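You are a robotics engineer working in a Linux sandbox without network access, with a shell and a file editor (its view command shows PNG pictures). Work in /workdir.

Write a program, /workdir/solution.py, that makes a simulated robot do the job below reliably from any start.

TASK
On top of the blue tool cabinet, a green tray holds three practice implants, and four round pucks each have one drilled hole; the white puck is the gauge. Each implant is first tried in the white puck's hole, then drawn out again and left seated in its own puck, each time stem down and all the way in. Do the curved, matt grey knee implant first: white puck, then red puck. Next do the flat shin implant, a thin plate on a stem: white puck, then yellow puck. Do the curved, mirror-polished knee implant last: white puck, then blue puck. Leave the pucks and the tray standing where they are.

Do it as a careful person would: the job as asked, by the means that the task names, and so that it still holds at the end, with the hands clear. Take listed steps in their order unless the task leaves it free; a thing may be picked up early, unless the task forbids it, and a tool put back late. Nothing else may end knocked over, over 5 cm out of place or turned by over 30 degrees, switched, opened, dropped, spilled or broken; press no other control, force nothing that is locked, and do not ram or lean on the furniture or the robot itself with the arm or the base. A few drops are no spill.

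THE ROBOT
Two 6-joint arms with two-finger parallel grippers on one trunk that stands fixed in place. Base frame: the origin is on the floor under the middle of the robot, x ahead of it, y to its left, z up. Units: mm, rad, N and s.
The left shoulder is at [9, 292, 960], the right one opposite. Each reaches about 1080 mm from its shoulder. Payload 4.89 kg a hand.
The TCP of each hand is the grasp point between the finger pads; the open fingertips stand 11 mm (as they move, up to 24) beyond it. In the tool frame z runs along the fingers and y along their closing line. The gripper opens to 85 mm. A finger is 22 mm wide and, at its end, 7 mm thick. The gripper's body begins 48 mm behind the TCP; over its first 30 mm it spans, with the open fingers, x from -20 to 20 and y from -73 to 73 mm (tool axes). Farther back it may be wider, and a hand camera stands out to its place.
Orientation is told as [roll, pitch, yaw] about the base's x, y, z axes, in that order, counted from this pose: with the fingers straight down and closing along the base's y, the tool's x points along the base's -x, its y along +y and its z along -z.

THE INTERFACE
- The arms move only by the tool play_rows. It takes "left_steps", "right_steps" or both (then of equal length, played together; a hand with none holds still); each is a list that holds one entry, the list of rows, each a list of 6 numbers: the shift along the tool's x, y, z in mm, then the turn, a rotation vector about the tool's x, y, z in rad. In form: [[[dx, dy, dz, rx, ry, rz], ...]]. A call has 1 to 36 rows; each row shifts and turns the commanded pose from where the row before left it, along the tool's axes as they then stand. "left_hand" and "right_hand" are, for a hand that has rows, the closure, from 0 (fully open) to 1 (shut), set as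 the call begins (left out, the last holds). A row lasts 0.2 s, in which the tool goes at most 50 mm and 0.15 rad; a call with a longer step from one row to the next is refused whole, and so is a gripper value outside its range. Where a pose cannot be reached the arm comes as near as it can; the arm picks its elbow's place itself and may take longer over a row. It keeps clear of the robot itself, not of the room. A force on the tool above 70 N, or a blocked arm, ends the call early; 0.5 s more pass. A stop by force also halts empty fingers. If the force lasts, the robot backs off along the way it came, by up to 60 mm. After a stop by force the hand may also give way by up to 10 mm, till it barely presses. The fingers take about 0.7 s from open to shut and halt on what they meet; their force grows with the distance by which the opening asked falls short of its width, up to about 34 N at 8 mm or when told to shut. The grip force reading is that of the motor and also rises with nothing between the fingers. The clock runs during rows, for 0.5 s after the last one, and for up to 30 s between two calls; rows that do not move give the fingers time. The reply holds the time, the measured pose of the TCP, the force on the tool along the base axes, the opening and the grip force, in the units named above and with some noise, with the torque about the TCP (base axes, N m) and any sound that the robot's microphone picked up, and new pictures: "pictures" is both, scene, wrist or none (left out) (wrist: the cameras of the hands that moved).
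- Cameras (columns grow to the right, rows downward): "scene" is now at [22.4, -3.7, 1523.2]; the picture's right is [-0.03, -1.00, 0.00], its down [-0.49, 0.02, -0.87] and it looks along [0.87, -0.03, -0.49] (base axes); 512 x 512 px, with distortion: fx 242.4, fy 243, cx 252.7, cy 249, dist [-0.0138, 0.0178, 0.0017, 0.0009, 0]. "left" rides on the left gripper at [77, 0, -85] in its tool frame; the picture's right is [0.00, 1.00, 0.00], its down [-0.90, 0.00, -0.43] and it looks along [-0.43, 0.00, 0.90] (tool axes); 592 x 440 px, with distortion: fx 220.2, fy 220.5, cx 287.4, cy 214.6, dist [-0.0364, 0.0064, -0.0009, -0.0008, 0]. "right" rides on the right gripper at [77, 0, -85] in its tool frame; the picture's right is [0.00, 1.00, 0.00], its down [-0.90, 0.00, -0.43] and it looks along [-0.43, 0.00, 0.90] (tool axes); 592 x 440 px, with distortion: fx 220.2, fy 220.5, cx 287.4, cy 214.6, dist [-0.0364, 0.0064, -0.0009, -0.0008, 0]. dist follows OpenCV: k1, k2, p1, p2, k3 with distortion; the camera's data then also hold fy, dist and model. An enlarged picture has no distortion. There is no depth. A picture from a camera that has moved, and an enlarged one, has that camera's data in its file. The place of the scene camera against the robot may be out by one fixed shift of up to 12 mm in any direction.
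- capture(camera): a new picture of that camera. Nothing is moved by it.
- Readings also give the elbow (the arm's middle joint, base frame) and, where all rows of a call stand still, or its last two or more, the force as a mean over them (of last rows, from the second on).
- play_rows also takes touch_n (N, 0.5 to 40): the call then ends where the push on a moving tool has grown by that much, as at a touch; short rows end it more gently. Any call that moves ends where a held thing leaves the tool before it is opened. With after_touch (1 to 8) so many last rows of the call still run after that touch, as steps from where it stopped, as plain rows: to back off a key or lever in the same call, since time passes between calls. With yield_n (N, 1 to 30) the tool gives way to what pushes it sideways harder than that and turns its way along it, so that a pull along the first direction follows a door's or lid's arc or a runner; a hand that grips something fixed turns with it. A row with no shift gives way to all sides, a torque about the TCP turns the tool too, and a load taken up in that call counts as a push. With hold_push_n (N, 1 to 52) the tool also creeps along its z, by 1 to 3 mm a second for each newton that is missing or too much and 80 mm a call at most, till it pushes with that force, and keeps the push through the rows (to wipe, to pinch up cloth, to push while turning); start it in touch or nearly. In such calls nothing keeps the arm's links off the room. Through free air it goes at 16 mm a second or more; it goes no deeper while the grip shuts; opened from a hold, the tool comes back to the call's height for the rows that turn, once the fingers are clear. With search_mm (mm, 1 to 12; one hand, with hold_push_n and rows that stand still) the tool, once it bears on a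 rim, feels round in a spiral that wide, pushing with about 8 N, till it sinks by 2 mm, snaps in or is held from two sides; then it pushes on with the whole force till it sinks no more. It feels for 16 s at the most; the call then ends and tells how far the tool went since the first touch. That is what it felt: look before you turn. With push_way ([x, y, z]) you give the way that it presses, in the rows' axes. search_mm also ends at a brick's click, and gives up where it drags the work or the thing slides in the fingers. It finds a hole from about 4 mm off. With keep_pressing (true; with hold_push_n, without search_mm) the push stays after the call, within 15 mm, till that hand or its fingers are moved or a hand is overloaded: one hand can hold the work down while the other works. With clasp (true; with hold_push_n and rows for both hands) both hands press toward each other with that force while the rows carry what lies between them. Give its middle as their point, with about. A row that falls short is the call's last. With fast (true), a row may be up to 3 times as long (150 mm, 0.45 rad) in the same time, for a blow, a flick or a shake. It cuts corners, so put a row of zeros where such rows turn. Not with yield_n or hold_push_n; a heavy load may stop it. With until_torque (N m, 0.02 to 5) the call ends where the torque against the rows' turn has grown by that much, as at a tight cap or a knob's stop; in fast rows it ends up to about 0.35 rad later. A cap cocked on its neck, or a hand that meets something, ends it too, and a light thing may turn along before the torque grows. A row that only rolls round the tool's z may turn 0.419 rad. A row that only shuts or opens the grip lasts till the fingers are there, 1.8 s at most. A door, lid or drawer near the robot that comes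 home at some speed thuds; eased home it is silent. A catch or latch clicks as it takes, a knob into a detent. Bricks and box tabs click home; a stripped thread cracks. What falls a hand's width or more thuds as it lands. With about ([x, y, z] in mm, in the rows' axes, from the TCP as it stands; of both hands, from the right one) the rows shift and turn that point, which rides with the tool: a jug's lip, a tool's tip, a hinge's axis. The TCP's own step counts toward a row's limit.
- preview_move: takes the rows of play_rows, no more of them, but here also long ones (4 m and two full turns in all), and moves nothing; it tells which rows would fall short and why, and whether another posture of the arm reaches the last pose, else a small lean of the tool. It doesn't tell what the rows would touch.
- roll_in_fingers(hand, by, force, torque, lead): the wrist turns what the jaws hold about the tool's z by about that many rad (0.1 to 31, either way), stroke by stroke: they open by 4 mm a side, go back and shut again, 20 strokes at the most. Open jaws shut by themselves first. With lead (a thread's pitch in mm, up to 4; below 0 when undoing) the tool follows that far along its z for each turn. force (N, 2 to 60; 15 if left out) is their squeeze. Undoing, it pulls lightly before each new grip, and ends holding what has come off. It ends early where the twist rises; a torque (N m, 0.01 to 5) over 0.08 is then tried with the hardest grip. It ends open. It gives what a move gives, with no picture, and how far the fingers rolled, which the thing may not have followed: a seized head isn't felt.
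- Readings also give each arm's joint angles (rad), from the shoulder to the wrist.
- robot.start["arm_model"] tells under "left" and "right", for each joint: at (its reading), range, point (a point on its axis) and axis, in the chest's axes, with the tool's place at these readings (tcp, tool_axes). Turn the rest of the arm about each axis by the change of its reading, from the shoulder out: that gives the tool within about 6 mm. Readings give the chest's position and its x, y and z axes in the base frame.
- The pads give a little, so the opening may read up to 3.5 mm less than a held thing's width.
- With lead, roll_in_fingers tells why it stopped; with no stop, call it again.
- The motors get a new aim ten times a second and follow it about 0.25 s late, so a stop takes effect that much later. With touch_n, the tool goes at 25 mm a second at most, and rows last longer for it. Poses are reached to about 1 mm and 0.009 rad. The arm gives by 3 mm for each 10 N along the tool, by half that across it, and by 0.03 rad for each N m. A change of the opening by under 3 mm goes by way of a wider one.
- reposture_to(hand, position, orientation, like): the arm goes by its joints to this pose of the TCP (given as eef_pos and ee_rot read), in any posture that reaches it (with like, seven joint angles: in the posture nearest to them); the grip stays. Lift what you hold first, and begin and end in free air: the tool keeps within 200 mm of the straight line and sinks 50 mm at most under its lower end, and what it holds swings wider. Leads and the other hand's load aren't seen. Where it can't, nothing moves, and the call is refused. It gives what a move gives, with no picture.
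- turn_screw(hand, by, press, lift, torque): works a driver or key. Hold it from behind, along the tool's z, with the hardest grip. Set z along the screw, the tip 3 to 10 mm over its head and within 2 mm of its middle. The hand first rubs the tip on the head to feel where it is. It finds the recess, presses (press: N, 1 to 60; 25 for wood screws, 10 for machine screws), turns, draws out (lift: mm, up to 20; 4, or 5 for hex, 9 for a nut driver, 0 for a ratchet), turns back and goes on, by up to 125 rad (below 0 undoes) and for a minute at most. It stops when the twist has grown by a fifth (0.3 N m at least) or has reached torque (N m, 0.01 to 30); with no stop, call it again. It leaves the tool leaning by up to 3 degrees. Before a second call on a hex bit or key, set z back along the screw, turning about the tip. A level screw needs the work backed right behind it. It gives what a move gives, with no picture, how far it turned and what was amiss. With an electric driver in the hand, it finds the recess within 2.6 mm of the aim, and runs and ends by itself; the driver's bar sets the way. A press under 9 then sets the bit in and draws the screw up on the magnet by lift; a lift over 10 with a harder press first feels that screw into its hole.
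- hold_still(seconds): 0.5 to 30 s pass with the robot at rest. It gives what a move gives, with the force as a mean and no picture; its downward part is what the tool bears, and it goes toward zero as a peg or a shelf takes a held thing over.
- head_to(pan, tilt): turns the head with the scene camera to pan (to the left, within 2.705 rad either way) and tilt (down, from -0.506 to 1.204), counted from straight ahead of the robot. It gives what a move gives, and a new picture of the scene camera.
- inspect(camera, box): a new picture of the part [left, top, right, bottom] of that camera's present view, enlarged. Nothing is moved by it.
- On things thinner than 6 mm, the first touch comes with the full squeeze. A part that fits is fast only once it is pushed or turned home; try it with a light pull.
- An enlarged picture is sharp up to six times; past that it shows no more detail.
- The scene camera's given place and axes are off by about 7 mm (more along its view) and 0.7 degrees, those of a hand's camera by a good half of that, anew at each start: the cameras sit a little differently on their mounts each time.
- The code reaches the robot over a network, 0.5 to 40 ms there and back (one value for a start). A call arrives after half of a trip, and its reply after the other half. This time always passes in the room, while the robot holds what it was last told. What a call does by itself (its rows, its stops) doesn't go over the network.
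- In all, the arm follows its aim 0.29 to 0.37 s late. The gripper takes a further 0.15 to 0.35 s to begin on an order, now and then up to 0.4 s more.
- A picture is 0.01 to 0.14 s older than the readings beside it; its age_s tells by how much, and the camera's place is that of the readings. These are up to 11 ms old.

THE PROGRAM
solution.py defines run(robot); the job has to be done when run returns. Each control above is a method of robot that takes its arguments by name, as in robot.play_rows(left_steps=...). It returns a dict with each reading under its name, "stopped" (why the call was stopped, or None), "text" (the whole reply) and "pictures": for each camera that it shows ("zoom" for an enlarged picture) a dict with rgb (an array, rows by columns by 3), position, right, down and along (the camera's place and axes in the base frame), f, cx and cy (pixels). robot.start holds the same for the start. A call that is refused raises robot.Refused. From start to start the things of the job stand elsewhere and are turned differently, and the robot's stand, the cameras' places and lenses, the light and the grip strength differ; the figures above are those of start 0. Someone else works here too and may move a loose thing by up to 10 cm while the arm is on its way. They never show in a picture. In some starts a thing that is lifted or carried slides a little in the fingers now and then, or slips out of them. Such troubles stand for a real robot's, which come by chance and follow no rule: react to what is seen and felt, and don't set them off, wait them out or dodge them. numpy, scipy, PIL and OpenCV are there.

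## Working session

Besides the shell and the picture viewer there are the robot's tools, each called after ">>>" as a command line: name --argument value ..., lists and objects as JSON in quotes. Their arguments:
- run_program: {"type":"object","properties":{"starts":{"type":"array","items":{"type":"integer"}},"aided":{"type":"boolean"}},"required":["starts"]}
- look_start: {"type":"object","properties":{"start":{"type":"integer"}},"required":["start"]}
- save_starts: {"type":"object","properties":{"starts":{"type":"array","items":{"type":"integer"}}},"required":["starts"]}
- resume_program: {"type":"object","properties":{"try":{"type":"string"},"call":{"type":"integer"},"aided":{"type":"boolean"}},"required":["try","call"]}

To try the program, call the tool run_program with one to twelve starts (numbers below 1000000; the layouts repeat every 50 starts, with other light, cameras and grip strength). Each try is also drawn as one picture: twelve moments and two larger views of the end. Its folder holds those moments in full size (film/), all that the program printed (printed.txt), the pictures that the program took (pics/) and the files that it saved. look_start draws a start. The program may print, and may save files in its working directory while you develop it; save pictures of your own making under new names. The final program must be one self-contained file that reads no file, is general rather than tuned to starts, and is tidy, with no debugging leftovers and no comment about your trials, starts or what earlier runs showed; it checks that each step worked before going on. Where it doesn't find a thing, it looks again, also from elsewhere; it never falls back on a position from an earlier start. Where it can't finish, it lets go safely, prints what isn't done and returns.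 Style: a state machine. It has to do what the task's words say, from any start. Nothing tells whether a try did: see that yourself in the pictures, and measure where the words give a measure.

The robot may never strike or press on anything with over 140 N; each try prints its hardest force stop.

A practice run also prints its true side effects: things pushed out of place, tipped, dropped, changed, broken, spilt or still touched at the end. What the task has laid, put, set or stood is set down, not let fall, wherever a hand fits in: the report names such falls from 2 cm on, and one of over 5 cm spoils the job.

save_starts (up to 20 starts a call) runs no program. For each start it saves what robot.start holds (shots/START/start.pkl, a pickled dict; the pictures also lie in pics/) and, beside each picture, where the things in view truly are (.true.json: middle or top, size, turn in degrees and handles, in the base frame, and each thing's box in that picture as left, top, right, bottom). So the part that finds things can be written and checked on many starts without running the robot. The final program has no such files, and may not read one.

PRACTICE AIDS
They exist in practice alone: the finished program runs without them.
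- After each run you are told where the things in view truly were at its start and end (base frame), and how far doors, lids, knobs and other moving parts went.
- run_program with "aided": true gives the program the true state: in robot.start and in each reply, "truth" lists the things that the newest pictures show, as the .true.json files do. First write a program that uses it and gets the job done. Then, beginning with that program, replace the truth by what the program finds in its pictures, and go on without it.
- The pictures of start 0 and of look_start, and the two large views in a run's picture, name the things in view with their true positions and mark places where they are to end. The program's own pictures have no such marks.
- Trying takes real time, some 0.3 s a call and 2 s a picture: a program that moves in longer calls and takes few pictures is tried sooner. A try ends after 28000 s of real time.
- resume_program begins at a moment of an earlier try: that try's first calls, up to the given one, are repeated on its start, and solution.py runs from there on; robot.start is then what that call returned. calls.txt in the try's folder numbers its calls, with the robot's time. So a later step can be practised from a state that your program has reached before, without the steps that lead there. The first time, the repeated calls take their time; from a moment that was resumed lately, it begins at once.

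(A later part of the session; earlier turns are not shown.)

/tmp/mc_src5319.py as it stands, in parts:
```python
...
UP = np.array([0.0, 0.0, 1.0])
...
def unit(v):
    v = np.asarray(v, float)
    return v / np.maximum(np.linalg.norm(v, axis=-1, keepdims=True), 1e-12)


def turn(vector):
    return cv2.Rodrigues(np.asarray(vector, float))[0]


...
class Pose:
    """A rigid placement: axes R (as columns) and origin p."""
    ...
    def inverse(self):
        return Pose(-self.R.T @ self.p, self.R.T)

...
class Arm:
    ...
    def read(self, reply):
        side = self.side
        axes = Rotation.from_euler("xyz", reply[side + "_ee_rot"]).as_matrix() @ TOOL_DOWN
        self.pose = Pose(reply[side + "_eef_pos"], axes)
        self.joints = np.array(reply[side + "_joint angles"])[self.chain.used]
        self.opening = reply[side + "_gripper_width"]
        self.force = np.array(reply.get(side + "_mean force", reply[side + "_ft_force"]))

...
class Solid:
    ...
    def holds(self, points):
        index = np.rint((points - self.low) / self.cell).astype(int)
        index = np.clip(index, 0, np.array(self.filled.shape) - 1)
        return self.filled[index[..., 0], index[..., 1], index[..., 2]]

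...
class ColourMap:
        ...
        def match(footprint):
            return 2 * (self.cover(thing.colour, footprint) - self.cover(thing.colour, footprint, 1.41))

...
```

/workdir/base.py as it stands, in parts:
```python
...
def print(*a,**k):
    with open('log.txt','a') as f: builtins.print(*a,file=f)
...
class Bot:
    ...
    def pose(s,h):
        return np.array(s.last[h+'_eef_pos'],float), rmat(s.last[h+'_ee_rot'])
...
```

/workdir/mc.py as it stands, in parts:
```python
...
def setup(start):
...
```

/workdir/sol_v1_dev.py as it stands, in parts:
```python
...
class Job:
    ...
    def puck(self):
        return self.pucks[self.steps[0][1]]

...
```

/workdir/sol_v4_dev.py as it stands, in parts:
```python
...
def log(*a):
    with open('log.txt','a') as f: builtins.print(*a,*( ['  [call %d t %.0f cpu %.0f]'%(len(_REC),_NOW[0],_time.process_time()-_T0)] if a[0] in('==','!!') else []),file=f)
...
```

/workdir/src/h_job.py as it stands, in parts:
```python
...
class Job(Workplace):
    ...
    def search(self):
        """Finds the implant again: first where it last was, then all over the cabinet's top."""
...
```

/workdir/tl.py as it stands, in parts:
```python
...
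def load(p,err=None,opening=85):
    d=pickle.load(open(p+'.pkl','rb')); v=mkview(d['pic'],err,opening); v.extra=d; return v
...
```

```bash
cd /workdir; cat slips.py | head -30; cat > falls.py <<'E'
import glob,re,sys,pickle,numpy as np
np.set_printoptions(precision=0,suppress=True,linewidth=200)
for f in sorted(sum([glob.glob(f'/workdir/runs/{n}_*/log.txt') for n in sys.argv[1:]],[])):
    L=open(f).read().split('\n'); rec=pickle.load(open(f[:-7]+'rec.pkl','rb'))[1]; top=None; side='right'; c0=0
    for i,l in enumerate(L):
        m=re.match(r'\s+overview \[(.*?)\]',l)
        if m: top=np.array(m[1].split(),float)
        m=re.match(r"== (\w+) \[\('(.*?)', '(.*?)'\)\] (\w+)\s+\[call (\d+)",l)
        if m: st,name,puck,side,c0=m.groups(); c0=int(c0)
        m=re.match(r'!! (\w+) (test drop|the .* has left).*call (\d+)',l)
        if m:
            c=int(m[3]); calls=[(k,r) for n,k,r in rec[max(0,c0-6):c] if n=='play_rows' and side+'_steps' in k]
            j=next((j for j,(k,r) in enumerate(calls) if 'left the tool' in (r['stopped'] or '')),len(calls)-1)
            a,b=calls[j-1][1][side+'_eef_pos'],calls[j][1][side+'_eef_pos']; row=re.search(r'row (\d+)',calls[j][1]['stopped'] or '')
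            end=None
            for x in L[i:i+200]:
                e=re.match(r'\s+examine .*?\] \[(.*?)\] middle \[(.*?)\] axis \[(.*?)\]',x)
                if e: end=(np.array(e[2].split(),float),float(e[3].split()[2]))
                if x.startswith('== plan'): break
                if 'not to be found' in x: end=None; break
            print(f[14:25],name[:4],puck[:3],st,'T' if 'test' in m[2] else 'nat','tcp',np.array(a) if row else '',np.array(b),row and '%s/%d'%(row[1],len(calls[j][0][side+'_steps'][0])),'front',top[0] if top is not None else '','->',('%s az %.1f d %d'%(*end,np.linalg.norm(end[0][:2]-b[:2]))) if end else 'LOST')
E
python falls.py 012 013 014 015 016 018
```

```text
import sys,pickle,glob,numpy as np,re
for d in sorted(sum([glob.glob(f'runs/{n}_*') for n in sys.argv[1:]],[])):
    st,rec=pickle.load(open(d+'/rec.pkl','rb')); t0=tg=0
    for i,(n,k,r) in enumerate(rec):
        if isinstance(r,str) or 'time' not in r: continue
        s='left' if 'left_steps' in k else 'right'
        if k.get(s+'_hand')==1: tg=r['time']; w=r[s+'_gripper_width']
        if 'left the tool' in (r.get('stopped') or '') or (n=='play_rows' and r[s+'_gripper_width']<1.5 and last>1.5):
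            print(d[5:],i,'w',w,'since grasp %.1f'%(r['time']-tg),'since last reply %.1f'%(r['time']-t0),'rows',len(k[s+'_steps'][0]),(r['stopped'] or 'none')[:50],'open',r[s+'_gripper_width'],re.findall(r'sound.*',r['text'])[:1])
        t0=r['time']; last=r[s+'_gripper_width']
012_start2/ matt whi carry T tcp  [ 632.  -78. 1131.] None front  -> LOST
012_start2/ shin whi carry T tcp  [ 625.  188. 1093.] None front  -> LOST
012_start3/ matt red carry T tcp  [ 603.   51. 1115.] None front  -> LOST
012_start3/ shin whi carry T tcp  [ 632. -103. 1114.] None front  -> LOST
012_start4/ matt whi carry T tcp  [ 536. -272. 1128.] None front  -> LOST
012_start4/ shin yel carry T tcp  [ 611.   23. 1113.] None front  -> LOST
013_start3/ matt whi carry T tcp  [ 600.   48. 1112.] None front 481.0 -> LOST
013_start4/ matt whi carry T tcp  [ 541. -229. 1128.] None front 427.0 -> [ 558. -190.  989.] az 0.5 d 42
013_start4/ shin whi carry T tcp  [ 583.   19. 1114.] None front 427.0 -> [510.  75. 976.] az 0.3 d 91
013_start4/ poli whi lift nat tcp [ 524. -138. 1038.] [ 524. -138. 1076.] 6/6 front 427.0 -> [ 524. -138. 1006.] az 1.0 d 0
013_start4/ poli blu carry T tcp  [ 620.  138. 1128.] None front 427.0 -> [452. 101. 992.] az 0.0 d 171
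014_start0/ matt whi carry nat tcp [ 639. -185. 1079.] [ 628.  -95. 1131.] 7/17 front 478.0 -> [ 645. -207.  996.] az 0.6 d 113
014_start0/ shin whi carry nat tcp [ 726. -100. 1061.] [ 690.  -27. 1123.] 8/17 front 478.0 -> [ 678. -111.  994.] az -1.0 d 85
014_start0/ shin whi lay_down nat tcp [ 666. -113. 1051.] [ 675.  -82. 1119.] 8/25 front 478.0 -> [ 678. -112.  994.] az -1.0 d 30
014_start0/ shin whi lay_down nat tcp [ 666. -114. 1053.] [ 677.  -68. 1120.] 9/25 front 478.0 -> [ 679. -113.  994.] az -1.0 d 44
014_start9/ matt red carry nat tcp [ 496.  158. 1090.] [ 560.   97. 1132.] 7/19 front 430.0 -> [630. 103. 998.] az -0.8 d 71
014_start9/ matt red lay_down nat tcp [ 625.  115. 1062.] [ 630.   62. 1059.] 30/30 front 430.0 -> [637.  17. 990.] az -0.0 d 45
014_start9/ shin yel lift nat tcp [ 494.  153. 1036.] [ 493.  152. 1074.] 6/6 front 430.0 -> [ 496.  157. 1006.] az 1.0 d 5
015_start17 shin whi carry nat tcp [ 626. -147. 1060.] [ 618.  -66. 1126.] 8/15 front 478.0 -> [ 646. -110.  990.] az -0.0 d 51
015_start17 shin whi lift nat tcp [553. 256. 986.] [ 552.  257. 1024.] 6/6 front 478.0 -> [552. 223. 973.] az 0.3 d 34
015_start19 shin whi lift nat tcp [ 712. -198. 1024.] [ 712. -197. 1062.] 6/6 front 526.0 -> [ 711. -194.  995.] az 1.0 d 3
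015_start19 poli whi lift nat tcp [ 627. -108. 1039.] [ 627. -108. 1076.] 6/6 front 526.0 -> [ 625. -108. 1007.] az 1.0 d 2
016_start24 poli whi carry nat tcp [ 551.  -16. 1078.] [ 542.  205. 1115.] 11/11 front 478.0 -> [650.  94. 997.] az -0.8 d 155
018_start72 matt whi carry T tcp  [ 575. -172. 1127.] None front 478.0 -> [ 612. -241. 1004.] az -0.7 d 78
018_start72 shin whi carry T tcp  [ 582.   78. 1116.] None front 478.0 -> [607. 225. 973.] az 0.3 d 148
018_start72 poli whi carry T tcp  [ 580.   88. 1113.] None front 478.0 -> [ 579.   85. 1019.] az 1.0 d 3
018_start73 matt whi carry T tcp  [ 640. -128. 1129.] None front 478.0 -> [ 705. -194. 1005.] az -0.8 d 92
018_start73 matt whi lay_down nat tcp [ 804.   85. 1062.] [ 804.   84. 1004.] 19/26 front 478.0 -> [797. 196. 999.] az -1.0 d 112
018_start73 shin whi carry T tcp  [ 677.   25. 1112.] None front 478.0 -> [662.  46. 974.] az 0.3 d 25
018_start73 poli blu carry nat tcp [ 644.  134. 1089.] [ 766.  203. 1128.] 8/8 front 478.0 -> LOST
018_start74 matt red carry T tcp  [ 658.   79. 1129.] None front 478.0 -> [577.  62. 998.] az -0.9 d 82
018_start74 shin whi carry T tcp  [ 572.   94. 1114.] None front 478.0 -> [576. 107. 974.] az 0.3 d 13
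018_start74 poli whi carry T tcp  [ 550.    2. 1129.] None front 478.0 -> LOST
018_start75 matt whi carry T tcp  [ 604.   20. 1131.] None front 478.0 -> [524. -77. 996.] az -0.7 d 125
018_start75 shin whi carry T tcp  [ 631.  -26. 1115.] None front 478.0 -> [627. -14. 979.] az 0.5 d 12
018_start75 poli whi carry T tcp  [ 607.   74. 1130.] None front 478.0 -> LOST
018_start76 matt whi carry T tcp  [ 589.  -53. 1130.] None front 478.0 -> LOST
```

```bash
cd /workdir; cat > phys.py <<'E'
# rough rigid-body model of a falling implant (dev only)
import sys; A=sys.argv[1:]; sys.argv=['x']; exec(open('/workdir/mc.py').read().split("if __name__")[0])
def body(solid,step=5.0):
    V=np.argwhere(solid.filled)*solid.cell+solid.low; c=V.mean(0); D=V-c; I=np.eye(3)*np.mean(np.sum(D*D,1))-D.T@D/len(D)
    from scipy.spatial import ConvexHull
    S=solid.skin; H=ConvexHull(S); near=np.max(S@H.equations[:,:3].T+H.equations[:,3],1)
    S2=S[(near>-0.7)|((S[:,2]<40)&(np.hypot(S[:,0],S[:,1])<7))]; S2=S2[np.argsort(-np.linalg.norm(S2-c,axis=1))]
    P=S2[np.unique(np.floor((S2-solid.low)/step)@(1e6,1e3,1),return_index=True)[1]]
    return c,I,P-c
def field(job,without,rim=12,cell=2.0,bare=False):
    lo=np.r_[job.top[0]-20,950.]; hi=np.r_[job.top[1]+30,1090.]; G=np.stack(np.meshgrid(*[np.arange(a,b,cell)+cell/2 for a,b in zip(lo,hi)],indexing='ij'),-1).astype(np.float32)
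    ins=np.all((G[...,:2]>job.top[0])&(G[...,:2]<job.top[1]),-1); inn=np.all((G[...,:2]>job.top[0]+12)&(G[...,:2]<job.top[1]-12),-1)
    occ=ins&((G[...,2]<960)|(~inn&(G[...,2]<960+rim)))|(G[...,0]>job.top[1,0]+4)
    for t in job.things:
        if t is not without and not bare:
            m=np.linalg.norm(G-t.middle,axis=-1)<t.solid.radius+2; occ[m]|=t.solid.holds(t.pose.inverse()(G[m]))
    phi=np.where(occ,-ndimage.distance_transform_edt(occ)+.5,ndimage.distance_transform_edt(~occ)-.5)*cell
    n=unit(np.stack(np.gradient(ndimage.gaussian_filter(phi,.6)),-1)); return lo,cell,np.float32(phi),np.float32(n)
def drop(B,F,poses,v0=None,w0=None,mu=.6,e=.0,T=2.2,dt=.002,roll=0.1):
    c,I,P=B; lo,cell,phi,nrm=F; x=np.array([p(c) for p in poses]); R=np.array([p.R for p in poses]); N=len(x); v=np.zeros((N,3)) if v0 is None else v0.copy(); w=np.zeros((N,3)) if w0 is None else w0.copy(); Ii=np.linalg.inv(I)
    live=np.ones(N,bool); still=np.zeros(N); sh=np.array(phi.shape)-1; X,RR,V,W=x,R,v,w; path=np.zeros(N)
    for s in range(int(T/dt)):
        k=np.flatnonzero(live)
        if not len(k): break
        x,R,v,w=X[k],RR[k],V[k],W[k]; n=len(k); v[:,2]-=9810*dt; Iw=R@Ii@R.transpose(0,2,1); L=np.einsum('nij,nj->ni',R@I@R.transpose(0,2,1),w); w-=dt*np.einsum('nij,nj->ni',Iw,np.cross(w,L))
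        r=P@R.transpose(0,2,1); q=x[:,None]+r; i=np.clip(((q-lo)/cell).astype(int),0,sh); ii=(i[...,0],i[...,1],i[...,2]); nn=nrm[ii]; d=phi[ii]+np.sum(nn*(q-lo-(i+.5)*cell),-1)
        soon=d+dt*np.sum(nn*(v[:,None]+np.cross(w[:,None],r)),-1); J=np.argpartition(soon,4,1)[:,:4]; a=np.arange(n)[:,None]; r,nn,d=r[a,J],nn[a,J],d[a,J]; acc=np.zeros((n,4,3)); v_in=np.sum(nn*(v[:,None]+np.cross(w[:,None],r)),-1)
        want=np.where(d>0,-d/dt,np.minimum(-.15*d/dt,40)); want=np.where((v_in<-150)&(d+dt*v_in<0),-e*v_in,want)
        if (soon.min(1)<.3).any():
          S=np.zeros((n,4,3,3)); S[...,0,1],S[...,0,2],S[...,1,2]=-r[...,2],r[...,1],-r[...,0]; S=S-S.transpose(0,1,3,2); K=np.eye(3)-S@Iw[:,None]@S; kn=np.einsum('nki,nkij,nkj->nk',nn,K,nn); kt=np.trace(K,axis1=2,axis2=3)-kn
          for it in range(4):
            for j in range(4):
                u=v+np.cross(w,r[:,j]); un=np.sum(u*nn[:,j],1); an=np.sum(acc[:,j]*nn[:,j],1); jn=np.maximum(an+(want[:,j]-un)/kn[:,j],0)
                jt=acc[:,j]-an[:,None]*nn[:,j]-(u-un[:,None]*nn[:,j])/(kt[:,j,None]*.7); jt*=np.minimum(1,mu*jn/(np.linalg.norm(jt,axis=1)+1e-9))[:,None]
                new=jn[:,None]*nn[:,j]+jt; dj=new-acc[:,j]; acc[:,j]=new; v+=dj; w+=np.einsum('nij,nj->ni',Iw,np.cross(r[:,j],dj))
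          jn=np.sum(acc*nn,(1,2)); w-=unit(w)*np.minimum(np.linalg.norm(w,axis=1),roll*jn/400)[:,None]
        X[k]=x+v*dt; RR[k]=Rotation.from_rotvec(w*dt).as_matrix()@R; V[k],W[k]=v,w
        still[k]=np.where(np.linalg.norm(v,axis=1)<45,still[k]+dt,0); live[k]=(still[k]<.25)&(X[k,2]>940)
    return X,RR
def lost(job,X): return (X[:,2]<955)|np.any(X[:,:2]<job.top[0],1)|(X[:,1]>job.top[1,1])
E
cat > /tmp/x.py <<'E'
exec(open('/workdir/phys.py').read())
job=setup(25); imp=job.implants['matt knee']; B=body(imp.solid); print(B[0],np.diag(B[1])**.5,len(B[2]),job.top); F=field(job,imp); rng=np.random.default_rng(0)
for mu,e in ((.5,0),(1,0),(.7,.25)):
  for h in (110,60,20):
    t=time.time(); P=[Pose([rng.uniform(560,700),rng.uniform(-70,10),960+h],turn(rng.normal(0,.04,3))@turn(UP*rng.uniform(0,.6))) for _ in range(80)]
    X,R=drop(B,F,P,mu=mu,e=e,w0=rng.normal(0,.3,(80,3))); D=X[:,:2]-np.array([p.p[:2] for p in P]); print(mu,e,h,'lost',lost(job,X).mean().round(2),'dist',np.percentile(np.linalg.norm(D,axis=1),[25,50,75]).round(),'mean',D.mean(0).round(),'stem up',(R[:,2,2]<-.5).mean().round(2),round(time.time()-t),flush=True)
E
python /tmp/x.py
```

```text
[ 2.57 -0.07 57.46] [23.35 23.08 23.02] 364 [[ 469. -397.]
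 [ 925.  283.]]
0.5 0 110 lost 0.0 dist [ 83.  94. 108.] mean [79. 21.] stem up 0.74 12
0.5 0 60 lost 0.0 dist [ 85. 100. 109.] mean [89. 24.] stem up 0.66 13
0.5 0 20 lost 0.0 dist [ 87. 101. 156.] mean [101.  30.] stem up 0.57 13
1 0 110 lost 0.0 dist [ 86.  95. 108.] mean [78. 20.] stem up 0.64 13
1 0 60 lost 0.0 dist [ 89.  98. 108.] mean [89. 30.] stem up 0.66 15
1 0 20 lost 0.0 dist [ 88.  98. 110.] mean [98. 25.] stem up 0.66 15
0.7 0.25 110 lost 0.0 dist [ 82.  95. 107.] mean [86. 22.] stem up 0.66 13
0.7 0.25 60 lost 0.0 dist [ 84.  97. 107.] mean [85. 26.] stem up 0.76 12
0.7 0.25 20 lost 0.0 dist [ 88.  97. 110.] mean [88. 26.] stem up 0.78 14
```

```bash
cd /workdir && ls && cat build.sh && wc -l src/*.py
```

```text
base.py
build.sh
dev.py
e1.py
e10.py
e2.py
e3.py
e4.py
e5.py
e6.py
e7.py
e8.py
e9.py
err0.pkl
err1.pkl
falls.py
gaps.py
mc.py
mc2.py
mcv.py
mont.py
phys.py
pics
rd.py
replay.py
runs
shots
slips.py
sol_v1_dev.py
sol_v3_dev.py
sol_v4_dev.py
solution.py
src
src_v2
src_v3
st.py
start0
summ.sh
t1.py
t2.py
t3.py
t4.py
t5.py
t_cab.py
t_cal.py
t_cal2.py
t_col.py
t_hand.py
t_kin.py
t_model.py
t_ortho.py
t_stock.py
tab.py
tl.py
#!/bin/bash
cd /workdir
if [ "$1" = final ]; then cat src/*.py | grep -v '  #D$' > solution.py; else cat src/*.py dev.py $1 > solution.py; fi
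python -c "import ast;ast.parse(open('/workdir/solution.py').read())" && wc -l solution.py
   77 src/a_geom.py
  157 src/b_arm.py
   94 src/c_view.py
  184 src/d_solid.py
   88 src/e_fit.py
  204 src/f_find.py
  247 src/g_plan.py
  616 src/h_job.py
 1667 total
```

```bash
cd /workdir && cat src/h_job.py
```

```text
# ---------------------------------------------------------------- the workplace and the hands

FLAT_SLACK = (10, 10, 0.4, 0.002, 0.002, 0.1)
SEATED_SLACK = (2, 2, 1.0, 0.03, 0.03, 0.15)
LYING_SLACK = (6, 6, 6, 0.25, 0.25, 0.25)
HELD_SLACK = (4, 1.5, 4, 0.03, 0.15, 0.04)
WIDE, NARROW = (7, 5, 3, 2, 1.2, 0.7, 0.4), (2, 1.3, 0.8, 0.5, 0.4, 0.3)
SURE, LIKELY = 0.55, 0.42
EMPTY = 1.5
# Places on the cabinet's top to look over, as shares of its depth and width, and the side to look from.
LOOKOUTS = [(0.6, 0.5, 0), (0.7, 0.2, 0.5), (0.7, 0.8, -0.5), (0.35, 0.25, -0.6), (0.35, 0.75, 0.6)]


class Dropped(Exception):
    """The implant has left the fingers."""


class Hindered(Exception):
    """A step did not work out; it may be tried again after a fresh look."""


class Workplace:
    """What is known of the things on the cabinet, and the ways to move over them and look at them."""

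    def __init__(self, robot):
        self.robot = robot
        self.arms = [Arm(robot, side) for side in ("left", "right")]
        puck, knee, shin = puck_solid(), knee_solid(), shin_solid()
        grips = knee_grips(knee)
        self.tray = Thing("tray", tray_solid(), "green", TRAY_HOLES)
        self.pucks = {colour: Thing(colour + " puck", puck, colour, PUCK_HOLES) for colour in ("white", "red", "yellow", "blue")}
        self.holders = [self.tray, *self.pucks.values()]
        self.implants = {"matt knee": Thing("matt knee", knee, grips=grips, rests=KNEE_RESTS),
                         "shin": Thing("shin", shin, grips=shin_grips(shin), rests=SHIN_RESTS),
                         "polished knee": Thing("polished knee", knee, grips=grips, rests=KNEE_RESTS)}
        self.things = self.holders + list(self.implants.values())
        self.level, self.top = CABINET_HEIGHT, None
        self.arm, self.implant = self.arms[1], None
        self.grip = self.hold = None

    def terrain(self, without=None):
        things = [thing for thing in self.things if thing.pose and thing is not without]
        if self.tray.pose and not self.implant:
            things += [Thing("implant", self.implants["matt knee"].solid, pose=self.tray.pose.shifted(self.tray.pose.R @ hole))
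                       for hole in self.tray.holes]
        return Terrain(self.top, self.level, things)

    def body(self):
        """Points of the working hand and of what it holds, in the tool's frame."""
        hand = hand_points(round(self.arm.opening))
        return np.vstack([hand, self.hold(self.implant.solid.skin[::5])]) if self.hold else hand

    def go(self, poses, **options):
        """Moves the working arm and returns whether a touch that was asked for ended the move."""
        stopped = self.arm.move(poses, **options)
        if stopped and TOUCHED not in stopped: log("   stopped:", stopped[:150], self.arm.force)  #D
        if self.hold:
            self.implant.pose = self.arm.pose @ self.hold
            if "left the tool" in (stopped or ""):
                self.arm.play([STILL] * 6)
            if self.arm.opening < EMPTY:
                self.hold = None
                raise Dropped(f"the {self.implant.name} has left the fingers")
        if stopped and TOUCHED not in stopped:
            raise Hindered(stopped)
        return bool(stopped)

    def steer(self, point, target, tolerance):
        """Brings a point of the tool's frame to the target, making up for the slack in the joints."""
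        for gain in (0.85, 0.8, 0.7, 0.6, 0.6):
            miss = target - self.arm.pose(point)
            log("   steer", miss.round(2))  #D
            if np.linalg.norm(miss * (1, 1, 0.3)) < tolerance:
                break
            self.go(self.arm.aim.shifted(miss * gain), rest=1)

    def travel(self, end):
        """Takes the working arm over everything to the pose; False if it can't get there."""
        arm, terrain = self.arm, self.terrain(self.implant if self.hold else None)
        way = terrain.route(arm, arm.joints, arm.aim, end, self.body(), margin=0.06)
        if way:
            arm.parked = False
            self.go(way[0], step=30 if self.hold else 45, rest=1)
        return bool(way)

    def park(self):
        """Takes the working arm out of the other's way."""
        arm = self.arm
        rest = Pose([330, np.sign(arm.shoulder[1]) * 470, self.level + 330], leaning(0, 0))
        if not arm.parked and not self.travel(rest):
            arm.move(arm.drawn_up(arm.aim, max(0, self.level + 300 - arm.aim.p[2]), 0.7))
            arm.reposture(rest)
        if arm.pose.gap(rest)[0] > 40:
            raise Hindered(f"the {arm.side} arm does not get out of the way")
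        arm.parked = True

    def use(self, arm):
        if arm is not self.arm:
            self.park()
            self.arm = arm

    def use_nearest(self, place):
        self.use(min(self.arms, key=lambda arm: np.linalg.norm(place - arm.shoulder) + 80 * arm.parked))

    def view_from(self, target, distance, slant, swing):
        """Brings the camera to look at the target from about that side; False if no such place is free."""
        terrain, outward = self.terrain(self.implant if self.hold else None), heading(target - self.arm.shoulder)
        for farther, share, steeper in itertools.product((0, 50, 100), (1, 0.5, 0), (0, 0.3, 0.6)):
            pose = viewpoint(target, distance + farther, min(slant + steeper, 1.1), outward + share * swing)
            if self.arm.strain(pose) < 1.5 and terrain.crowding(pose.raised(-20)(self.body())) == 0 and self.travel(pose):
                return True
        return False

    def place(self, holder, pose):
        """Notes where a tray or puck stands, and with it the implants in its holes."""
        for implant in self.implants.values():
            if implant.holder is holder:
                implant.pose = pose @ holder.pose.inverse() @ implant.pose
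        holder.pose = pose

    def refit(self, holder, views, starts, reaches=WIDE):
        """Fits a tray or puck from each start in turn till the views bear one out."""
        trial = Thing(holder.name, holder.solid)
        scene = [thing for thing in self.things if thing is not holder]
        for trial.pose in starts:
            slack = FLAT_SLACK if holder is self.tray else FLAT_SLACK[:5] + (0.001,)
            agreement = trial.fit(views, scene, slack, reaches)
            log("   refit", holder.name, trial.pose.p.round(2), round(agreement, 2)); show(holder.name, views, [trial], scene)  #D
            if agreement > (SURE if views[0].grain(trial.middle) < 1 else LIKELY):
                self.place(holder, trial.pose)
                return True
        return False

    def spot(self, holder, view):
        return self.refit(holder, [view], ColourMap(view, self.level).likely_poses(holder, self.top))

    def take_stock(self, view, measure_top=False):
        """Notes where the view shows the tray and the pucks, and returns those that it shows."""
        colours, found = ColourMap(view, self.level), []
        top = colours.cabinet() if measure_top else None
        self.top = self.top if top is None else top
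        for holder in self.holders if self.top is not None else ():
            starts = [holder.pose] if holder.pose else []
            if not starts or np.mean(view.shows(holder.surface)) > 0.7:
                if self.refit(holder, [view], itertools.chain(colours.likely_poses(holder, self.top), starts)):
                    found.append(holder)
        return found

    def lookouts(self):
        return [(np.r_[self.top[0] + (depth, width) * (self.top[1] - self.top[0]), self.level + 30], swing)
                for depth, width, swing in LOOKOUTS]

    def look_over(self, place, swing):
        """A picture from high over the place, or None."""
        if not self.hold:
            self.use_nearest(place)
        return self.arm.picture() if self.view_from(place, 340, 0.25, swing) else None

    def sight(self, holder):
        """Finds a tray or puck exactly, looking round if it isn't where it was; False if it isn't seen."""
        def close():
            return self.refit(holder, [self.arm.close_up(holder.surface, 12)], [holder.pose.at_height(self.level)])

        def wide():
            return self.spot(holder, self.arm.picture()) and close()

        return close() or wide() or any(self.view_from(holder.middle, 300, slant, swing) and wide()
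                                        for slant, swing in ((0.5, 0), (0.7, 0.8), (0.7, -0.8)))

    def held_view(self):
        return self.arm.close_up(np.vstack([self.implant.surface, self.implant.pose.p]), 12)

    def sight_held(self, earlier=None):
        """Measures how the implant sits in the fingers; False if the picture doesn't tell."""
        tool, implant, view = self.arm.pose, self.implant, self.held_view()
        expected, fits = tool @ self.hold, []
        if earlier:
            view.pair_with(earlier)
        for reaches, bonus in ((NARROW[1:], 0.06), ((4, 3) + NARROW, 0)):
            implant.pose = expected
            fits.append((implant.fit([view], self.things, HELD_SLACK, reaches, tool) + bonus, implant.pose))
        if max(agreement for agreement, _ in fits) < 0.68:
            slid = [expected.nudged(np.r_[-drop * UP, angle * tool.R[:, 1]], tool.p)
                    for drop in (0, 7, 14) for angle in np.arange(-5, 6) * 0.15]
            turns = all_turns()[np.sum(all_turns() * expected.R, (1, 2)) > 1 + 2 * np.cos(0.8)]
            matches = matching_poses(implant.solid, [view], expected(implant.solid.centre), turns, 20)
            fits += [best_pose(implant, [view], self.things, slid, HELD_SLACK, tool),
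                     best_pose(implant, [view], self.things, matches, LYING_SLACK)]
            log("   held search", [round(f[0], 2) for f in fits])  #D
        agreement, pose = max(fits, key=lambda pair: pair[0])
        implant.pose = pose; change = (tool.inverse() @ pose); log("   held", round(agreement, 2), "tip in tool", change.p.round(2), "moved", (change.p - self.hold.p).round(2), turn_vector(change.R @ self.hold.R.T).round(3), "w", self.arm.opening); show("held", [view], [implant], self.things)  #D
        implant.pose = pose if agreement > LIKELY else expected
        self.hold = tool.inverse() @ implant.pose
        return agreement > LIKELY

    def sight_resting(self):
        """Whether the working hand's camera sees the implant where it should be; its pose is refined."""
        implant, before = self.implant, self.implant.pose
        view = self.arm.close_up(implant.surface, 12)
        if implant.holder:
            agreement = implant.fit([view], self.things, SEATED_SLACK, (3,) + NARROW, Pose(before.p))
        else:
            agreement = implant.fit([view], self.things, (0.4, 0.4, 0.2, 0.01, 0.01, 0.01), NARROW[1:])
        log("   resting", round(agreement, 2), implant.pose.p.round(2), "moved", (implant.pose.p - before.p).round(2), turn_vector(implant.pose.R @ before.R.T).round(3)); show("resting", [view], [implant], self.things)  #D
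        if agreement < LIKELY:
            implant.pose = before
        return agreement >= LIKELY

    def holder_of(self, implant):
        """The tray or puck in whose hole the implant stands all the way in, or None."""
        for holder in self.holders:
            gaps = (holder.pose(holder.holes) - implant.pose.p) / (6, 6, 3)
            if np.linalg.norm(gaps, axis=1).min() < 1 and implant.pose.R[2, 2] > np.cos(0.15):
                return holder
        return None

    def examine(self, place):
        """Looks at a place from three sides and takes what lies there for the implant, if it fits."""
        implant, views, masks = self.implant, [], []
        self.use_nearest(place)
        grid = np.stack(np.meshgrid(np.arange(-45, 46, 3), np.arange(-45, 46, 3), np.arange(9, 70, 3)), -1)
        for slant, swing in ((0.1, 0), (0.7, -1.1), (0.7, 1.1)):
            if self.view_from(place, 230, slant, swing):
                views.append(self.arm.close_up(place[None], 72))
                masks.append(stray_metal(views[-1], self.things, self.top, self.level))
                places = grid + np.r_[place[:2], self.level]
                metal = metal_places(views, masks, places) - 1e-4 * np.linalg.norm(places - place, axis=-1)
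                place = places[np.unravel_index(metal.argmax(), metal.shape)]
        if len(views) < 2:
            return False
        keep_case(self, views, place)  #D
        near = [holder for holder in self.holders if np.linalg.norm(holder.middle - place) < holder.solid.radius + 50]
        for holder in near:
            if not self.refit(holder, views, [holder.pose], WIDE[2:]):
                self.sight(holder)
        for other in self.implants.values():
            if other.holder and np.linalg.norm(other.middle - place) < 100:
                hole = min(other.holder.holes, key=lambda hole: np.linalg.norm(other.holder.pose(hole) - other.pose.p))
                agreement, pose = seated_poses(other, other.holder, hole, views, self.things)
                other.pose = pose if agreement > max(LIKELY, other.agreement(views, self.things)) else other.pose
        fits = [best_pose(implant, views, self.things, matching_poses(implant.solid, views, place, all_turns(), 30), LYING_SLACK)]
        fits += [seated_poses(implant, holder, hole, views, self.things) for holder in near for hole in holder.holes
                 if np.linalg.norm((holder.pose(hole) - place)[:2]) < 35]
        agreement, implant.pose = max(fits, key=lambda pair: pair[0])
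        log("   examine", place, [round(f[0], 2) for f in fits], "middle", implant.middle.round(1), "axis", implant.pose.R[:, 2].round(2), "y", implant.pose.R[:, 1].round(2)); show("examine", views, [implant], self.things)  #D
        on_top = np.all(implant.middle > np.r_[self.top[0] + 15, self.level]) and np.all(implant.middle[:2] < self.top[1] - 15)
        others = [other.middle for other in self.implants.values() if other is not implant]
        if agreement > LIKELY and on_top and np.linalg.norm(others - implant.middle, axis=1).min() > 25:
            implant.holder = self.holder_of(implant)
        else:
            implant.pose = None
        return bool(implant.pose)

    def suspects(self, view):
        """The places where the view shows stray metal, the most first."""
        places = ColourMap(view, self.level).places + 15 * UP
        metal = metal_places([view], [stray_metal(view, self.things, self.top, self.level)], places)
        log("   over"); show("over", [view], self.things, self.things)  #D
        for _ in range(2):
            place = places[np.unravel_index(metal.argmax(), metal.shape)]
            log("   metal", place, metal.max())  #D
            if metal.max() > 0.1:
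                yield place
            metal[np.linalg.norm(places - place, axis=-1) < 60] = 0


# ---------------------------------------------------------------- the job

STEPS = [("matt knee", "white"), ("matt knee", "red"), ("shin", "white"), ("shin", "yellow"),
         ("polished knee", "white"), ("polished knee", "blue")]
< truncated lines 273-342 >
...gauge puck."""
        gauge = self.pucks["white"]
        for arm in self.arms:
            if arm.calibrated:
                continue
            self.use(arm)
            views = []
            for distance, slant, swing in ((270, 0.5, 0), (170, 0.9, -0.9), (170, 0.1, 0), (190, 0.9, 0.9)):
                if self.view_from(gauge.middle, distance, slant, swing):
                    if not views and gauge not in self.take_stock(arm.picture(), True):
                        raise Hindered("the white puck is not in sight")
                    views.append(arm.close_up(gauge.surface, 16))
            gauge.fit(views, self.things, (15, 15, 10, 0.001, 0.001, 0.001), (7, 5, 4) + WIDE[2:] + NARROW[3:], arm=arm)
            log("   calib", arm.side, gauge.pose.p.round(2), arm.mount_error.p.round(2), np.degrees(turn_vector(arm.mount_error.R)).round(2), [round(gauge.agreement([v], self.things), 2) for v in views], self.top[0]); show("calib", views, [gauge], self.things)  #D
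            if len(views) < 3 or min(gauge.agreement([view], self.things) for view in views) < SURE:
                arm.mount_error = Pose()
                raise Hindered("the views of the white puck disagree")
            arm.calibrated, self.level = True, gauge.pose.p[2]
        return self.overview

    def overview(self):
        """Finds the cabinet's top, the tray and all the pucks with the hands' cameras."""
        needed = set(self.holders)
        for count, (place, swing) in enumerate(self.lookouts()):
            view = self.look_over(place, swing)
            needed -= set(self.take_stock(view, count == 0) if view else ())
            log("   overview", self.top[0], [h.name for h in needed])  #D
            if not needed:
                return self.identify
        names = ", ".join(holder.name for holder in needed)
        for holder in needed:
            holder.pose = None
        raise Hindered("not in sight: " + names)

    def identify(self):
        """Tells the three implants in the tray apart: by shape, and the two knees by their gloss."""
        tray, views = self.tray, []
        self.use_nearest(tray.middle)
        for slant, swing in ((0.5, -0.4), (0.1, 0.3)):
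            if self.view_from(tray.middle, 310, slant, swing + 0.6 * np.sin(self.setbacks)) and (views or self.sight(tray)):
                views.append(self.arm.close_up(np.vstack([tray.surface, tray.surface + 50 * UP]), 0))
        if not views or not self.refit(tray, views, [tray.pose]):
            raise Hindered("the tray is not in sight")
        holes, found = list(tray.holes), []
        for implant, count in ((self.implants["matt knee"], 2), (self.implants["shin"], 1)):
            fits = sorted(((*seated_poses(implant, tray, hole, views, self.holders), hole) for hole in holes), key=lambda f: -f[0])
            log("   ident", implant.name, [(round(f[0], 2), f[2][:2]) for f in fits])  #D
            if fits[count - 1][0] < 1.25 * fits[count][0]:
                raise Hindered("an implant is not seen in the tray")
            for _, pose, hole in fits[:count]:
                holes.remove(hole)
                found.append(pose)
        matt, shin, polished = self.implants.values()
        matt.pose, polished.pose, shin.pose = found
        log("   glitter", glitter(matt, views), glitter(polished, views))  #D
        if glitter(matt, views) > glitter(polished, views):
            matt.pose, polished.pose = polished.pose, matt.pose
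        matt.holder = shin.holder = polished.holder = tray
        show("ident", views, self.things, self.things)  #D
        return self.plan

    def seats(self):
        """The implant's poses in the puck's hole."""
        return Goals([(0.0, upright(self.puck.pose(self.puck.holes[0]), yaw)) for yaw in np.arange(36) * np.pi / 18], True)

    def rests(self):
        """Poses in which the implant may be laid on the mat for a better grip; at worst stem up, or tilted as it is."""
        implant, terrain, choices, last_resorts = self.implant, self.terrain(self.implant), [], set()
        solid, poor_rests = implant.solid, [(4, X * np.pi), (6, turn_vector(implant.pose.R))]
        for (crowding, place), (cost, tilt), yaw in itertools.product(
                terrain.free_places(), implant.rests + poor_rests, np.arange(16) * np.pi / 8):
            axes = turn(UP * yaw) @ turn(tilt)
            pose = Pose(place - axes @ solid.middle, axes)
            pose = pose.raised(self.level - pose(solid.skin)[:, 2].min())
            choices.append((crowding + cost + 0.5 * (axes[0, 2] + 0.3) ** 2, pose))
            if cost >= 4:
                last_resorts.add(pose)

        def leads_on(goal):
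            laid = Thing(implant.name, solid, grips=implant.grips, pose=goal)
            return goal in last_resorts or terrain.best_grasp(self.arms, laid, self.seats(), 100)

        return Goals(choices, False, leads_on)

    def plan(self):
        """Chooses the arm and the grip: straight to the puck if that can be, else to lay the implant down better."""
        while self.steps and self.implants[self.steps[0][0]].holder is self.pucks[self.steps[0][1]]:
            print("The {} is seated in the {} puck.".format(*self.steps.pop(0)))
            self.setbacks = 0
        if not self.steps:
            return self.finish
        self.implant, self.puck = self.implants[self.steps[0][0]], self.pucks[self.steps[0][1]]
        terrain = self.terrain(self.implant)
        found = self.straight_in = terrain.best_grasp(self.arms, self.implant, self.seats())
        found = found or terrain.best_grasp(self.arms, self.implant, self.rests(), 0.4)
        if not found:
            return self.nudge
        arm, self.grip = found
        log("   plan", arm.side, "direct" if self.straight_in else "lay down", self.grip.tool.p.round(1), self.grip.tool.R[:, 2].round(2), self.grip.width, self.grip.gape, round(self.grip.cost, 2), "way", (self.implant.pose.R @ self.grip.tool.R[:, 2]).round(2))  #D
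        self.use(arm)
        return self.approach

    def approach(self):
        """Brings the open hand before the implant and looks whether that is still there."""
        self.arm.grip(self.grip.gape)
        if not self.travel(backed_off(self.implant.pose @ self.grip.tool)):
            raise Hindered(f"the {self.implant.name} is out of reach")
        if not self.sight_resting():
            raise Hindered(f"the {self.implant.name} is not where it was")
        return self.grasp

    def grasp(self):
        """Goes in along the fingers, shuts them and checks the width."""
        arm, implant, grip = self.arm, self.implant, self.grip
        tool = implant.pose @ grip.tool
        met = self.go([backed_off(tool, 40), tool], step=4, rest=1, touch_n=5)
        if not met or arm.pose.gap(tool)[0] < 3:
            if not met:
                self.steer(np.zeros(3), tool.p, 1.0)
            arm.grip(0)
            log("   gripped", met, arm.opening, arm.force)  #D
            if arm.opening > EMPTY and abs(arm.opening - grip.width) < 5:
                self.hold = arm.pose.inverse() @ implant.pose
                return self.lift
            arm.grip(grip.gape)
        log("   failed at", (arm.pose.p - tool.p).round(1), arm.force); show("failed", [arm.close_up(implant.surface, 20)], self.things, self.things)  #D
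        self.go(backed_off(tool), step=15)
        implant.bad_grips.append(grip)
        raise Hindered(f"the fingers did not get hold of the {implant.name} as planned")

    def lift(self):
        """Draws the implant straight up and measures how it sits in the fingers."""
        self.implant.holder, self.implant.bad_grips = None, []
        self.go(self.arm.aim.raised(LIFT), step=8, rest=1)
        log("   lifted", self.arm.opening, self.arm.force)  #D
        self.sight_held()
        return self.carry if self.straight_in else self.lay_down

    def choose_goal(self, goals):
        arm, terrain = self.arm, self.terrain(self.implant)
        found = terrain.best_goal(arm, arm.joints, arm.aim, self.hold.inverse(), self.grip.width, goals, self.body())
        self.goal = found and found[1]
        return self.goal

    def tool_at(self, height):
        """The tool's pose that has the implant that far over its goal."""
        return self.goal.raised(height) @ self.hold.inverse()

    def check_upright(self):
        if self.implant.pose.gap(self.goal)[1] > 0.2:
            raise Hindered(f"the {self.implant.name} has slid in the fingers")

    def carry(self):
        """Takes the implant over the puck's hole and looks whether the puck is still there."""
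        if not self.choose_goal(self.seats()) or not self.travel(self.tool_at(HOVER)):
            return self.lay_down
        if not self.sight(self.puck):
            raise Hindered(f"the {self.puck.name} is not in sight")
        hole = self.puck.pose(self.puck.holes[0])
        if np.linalg.norm(hole - self.goal.p) > 20:
            return self.carry
        self.goal.p, self.touches = hole, []
        self.sight_held()
        self.check_upright()
        return self.align

    def align(self):
        """Hovers with the tip over the rim and measures tip and hole from the same place."""
        implant, puck, earlier = self.implant, self.puck, None
        for height in (19, 6):
            if self.go(self.tool_at(HOLE_DEPTH + height), step=5, rest=1, touch_n=5):
                raise Hindered(f"the {implant.name} met something over the {puck.name}")
            earlier = earlier or self.held_view()
        if not self.sight_held(earlier):
            raise Hindered(f"the {implant.name} is not seen in the fingers")
        self.check_upright()
        if not self.refit(puck, [self.arm.close_up(puck.surface, 5)], [puck.pose], NARROW):
            raise Hindered(f"the {puck.name} is not where it was")
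        self.goal.p = puck.pose(puck.holes[0])
        self.go(self.tool_at(HOLE_DEPTH + 4), step=5, rest=1, touch_n=5)
        return self.insert

    def insert(self):
        """Lowers the stem till it touches; if that is short of the hole's floor, lifts it and tries a little aside."""
        arm, implant, floor = self.arm, self.implant, self.goal.p
        misses = [miss for miss in (tool(self.hold.p) - floor for tool in self.touches) if abs(miss[2] - HOLE_DEPTH) < 4]
        aside = likeliest_hole(misses, floor + UP * HOLE_DEPTH - arm.camera().p)
        self.steer(self.hold.p, floor + aside + UP * (HOLE_DEPTH + 3), 0.4)
        height = implant.pose.p[2] - floor[2]
        levels = np.r_[height - 1:HOLE_DEPTH - 4:-1, HOLE_DEPTH - 6:3:-3, 3:-5:-1]
        touched = self.go([arm.aim.raised(level - height) for level in levels], touch_n=3)
        short = implant.pose.p[2] - floor[2]
        log("   inserted", touched, (implant.pose.p - floor).round(2), arm.force, turn_vector(implant.pose.R @ self.goal.R.T).round(3), "aside", aside[:2], "sight", ((floor + UP * HOLE_DEPTH - arm.camera().p)[:2] / (arm.camera().p - floor - UP * HOLE_DEPTH)[2]).round(2), "probe", len(self.touches))  #D
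        if short < 3: log("   puck round it", round(self.puck.agreement([arm.close_up(self.puck.surface, 5)], self.things, 2.0), 2))  #D
        if short < 3 and self.puck.agreement([arm.close_up(self.puck.surface, 5)], self.things, 2.0) > LIKELY:
            return self.release
        self.touches.append(arm.pose)
        self.go(arm.aim.raised(HOLE_DEPTH + 5 - short), step=5)
        if len(self.touches) > 14:
            raise Hindered(f"the stem does not enter the {self.puck.name}")
        return self.align if len(self.touches) % 6 == 2 or short < HOLE_DEPTH - 4 else self.insert

    def let_go(self):
        self.arm.grip(self.grip.width + LET_GO)
        self.hold = None
        self.go(backed_off(self.arm.aim), step=15, rest=1)

    def release(self):
        """Lets go, draws back and looks whether the implant stands all the way in."""
        implant = self.implant
        self.let_go()
        implant.holder, implant.pose = self.puck, upright(self.goal.p, heading(implant.pose.R[:, 0]))
        implant.holder = self.holder_of(implant) if self.sight_resting() else None
        if implant.holder is not self.puck:
            raise Hindered(f"the {implant.name} is not seen seated in the {self.puck.name}")
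        return self.plan

    def lay_down(self):
        """Sets the implant down on the mat, so that it can be taken with a better grip."""
        if self.choose_goal(self.rests()) and self.travel(self.tool_at(HOVER)):
            log("   lay at", self.goal.p.round(1), self.goal.R[:, 2].round(2), self.goal.R[:, 1].round(2))  #D
            self.sight_held()
        self.set_down()
        self.setbacks += 1
        return self.search if self.setbacks <= PATIENCE else self.finish

    def set_down(self):
        """Lowers the held implant till it touches, and lets go."""
        height = self.implant.surface[:, 2].min() - self.level
        self.go([self.arm.aim.raised(level - height) for level in np.r_[height:8:-4, 8:-9:-1.5]], touch_n=3)
        log("   laid", self.implant.surface[:, 2].min().round(1), self.arm.force)  #D
        self.let_go()

    def nudge(self):
        """Pushes an implant that no grip takes a little way into more open room, with the shut fingertips."""
        self.use_nearest(self.implant.middle)
        self.arm.grip(0)
        pushes = self.terrain(self.implant).pushes(self.arm, self.implant)
        for start, end in pushes[self.setbacks % 3:] + pushes:
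            if self.travel(start.raised(40)):
                log("   nudge", len(pushes), start.p.round(), end.p.round())  #D
                if not self.go(start, step=5, touch_n=5):
                    self.go(end, step=5, touch_n=6)
                self.go([start, start.raised(40)], step=10)
                break
        raise Hindered(f"no grip took the {self.implant.name} where it lay")

    def search(self):
        """Finds the implant again: first where it last was, then all over the cabinet's top."""
        implant = self.implant
        if implant.pose:
            self.last_place = np.r_[implant.middle[:2], self.level + 30]
        implant.pose = implant.holder = None
        self.arm.grip(FULL_OPENING)
        for count, (place, swing) in enumerate([(self.last_place, 0)] + self.lookouts()):
            view = self.look_over(place, swing)
            if view:
                self.take_stock(view)
                if any(map(self.examine, self.suspects(view))):
                    return self.plan
            if count == 1 and any(map(self.examine, (self.last_place, self.pucks["white"].middle + 25 * UP))):
                return self.plan
        self.setbacks += PATIENCE // 2
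        raise Hindered(f"the {implant.name} is not to be found")

    def finish(self):
        """Lets go of what is still held and takes the hand clear."""
        if self.hold:
            self.set_down()
        self.park()
        return None


def run(robot):
    Job(robot).run()
```

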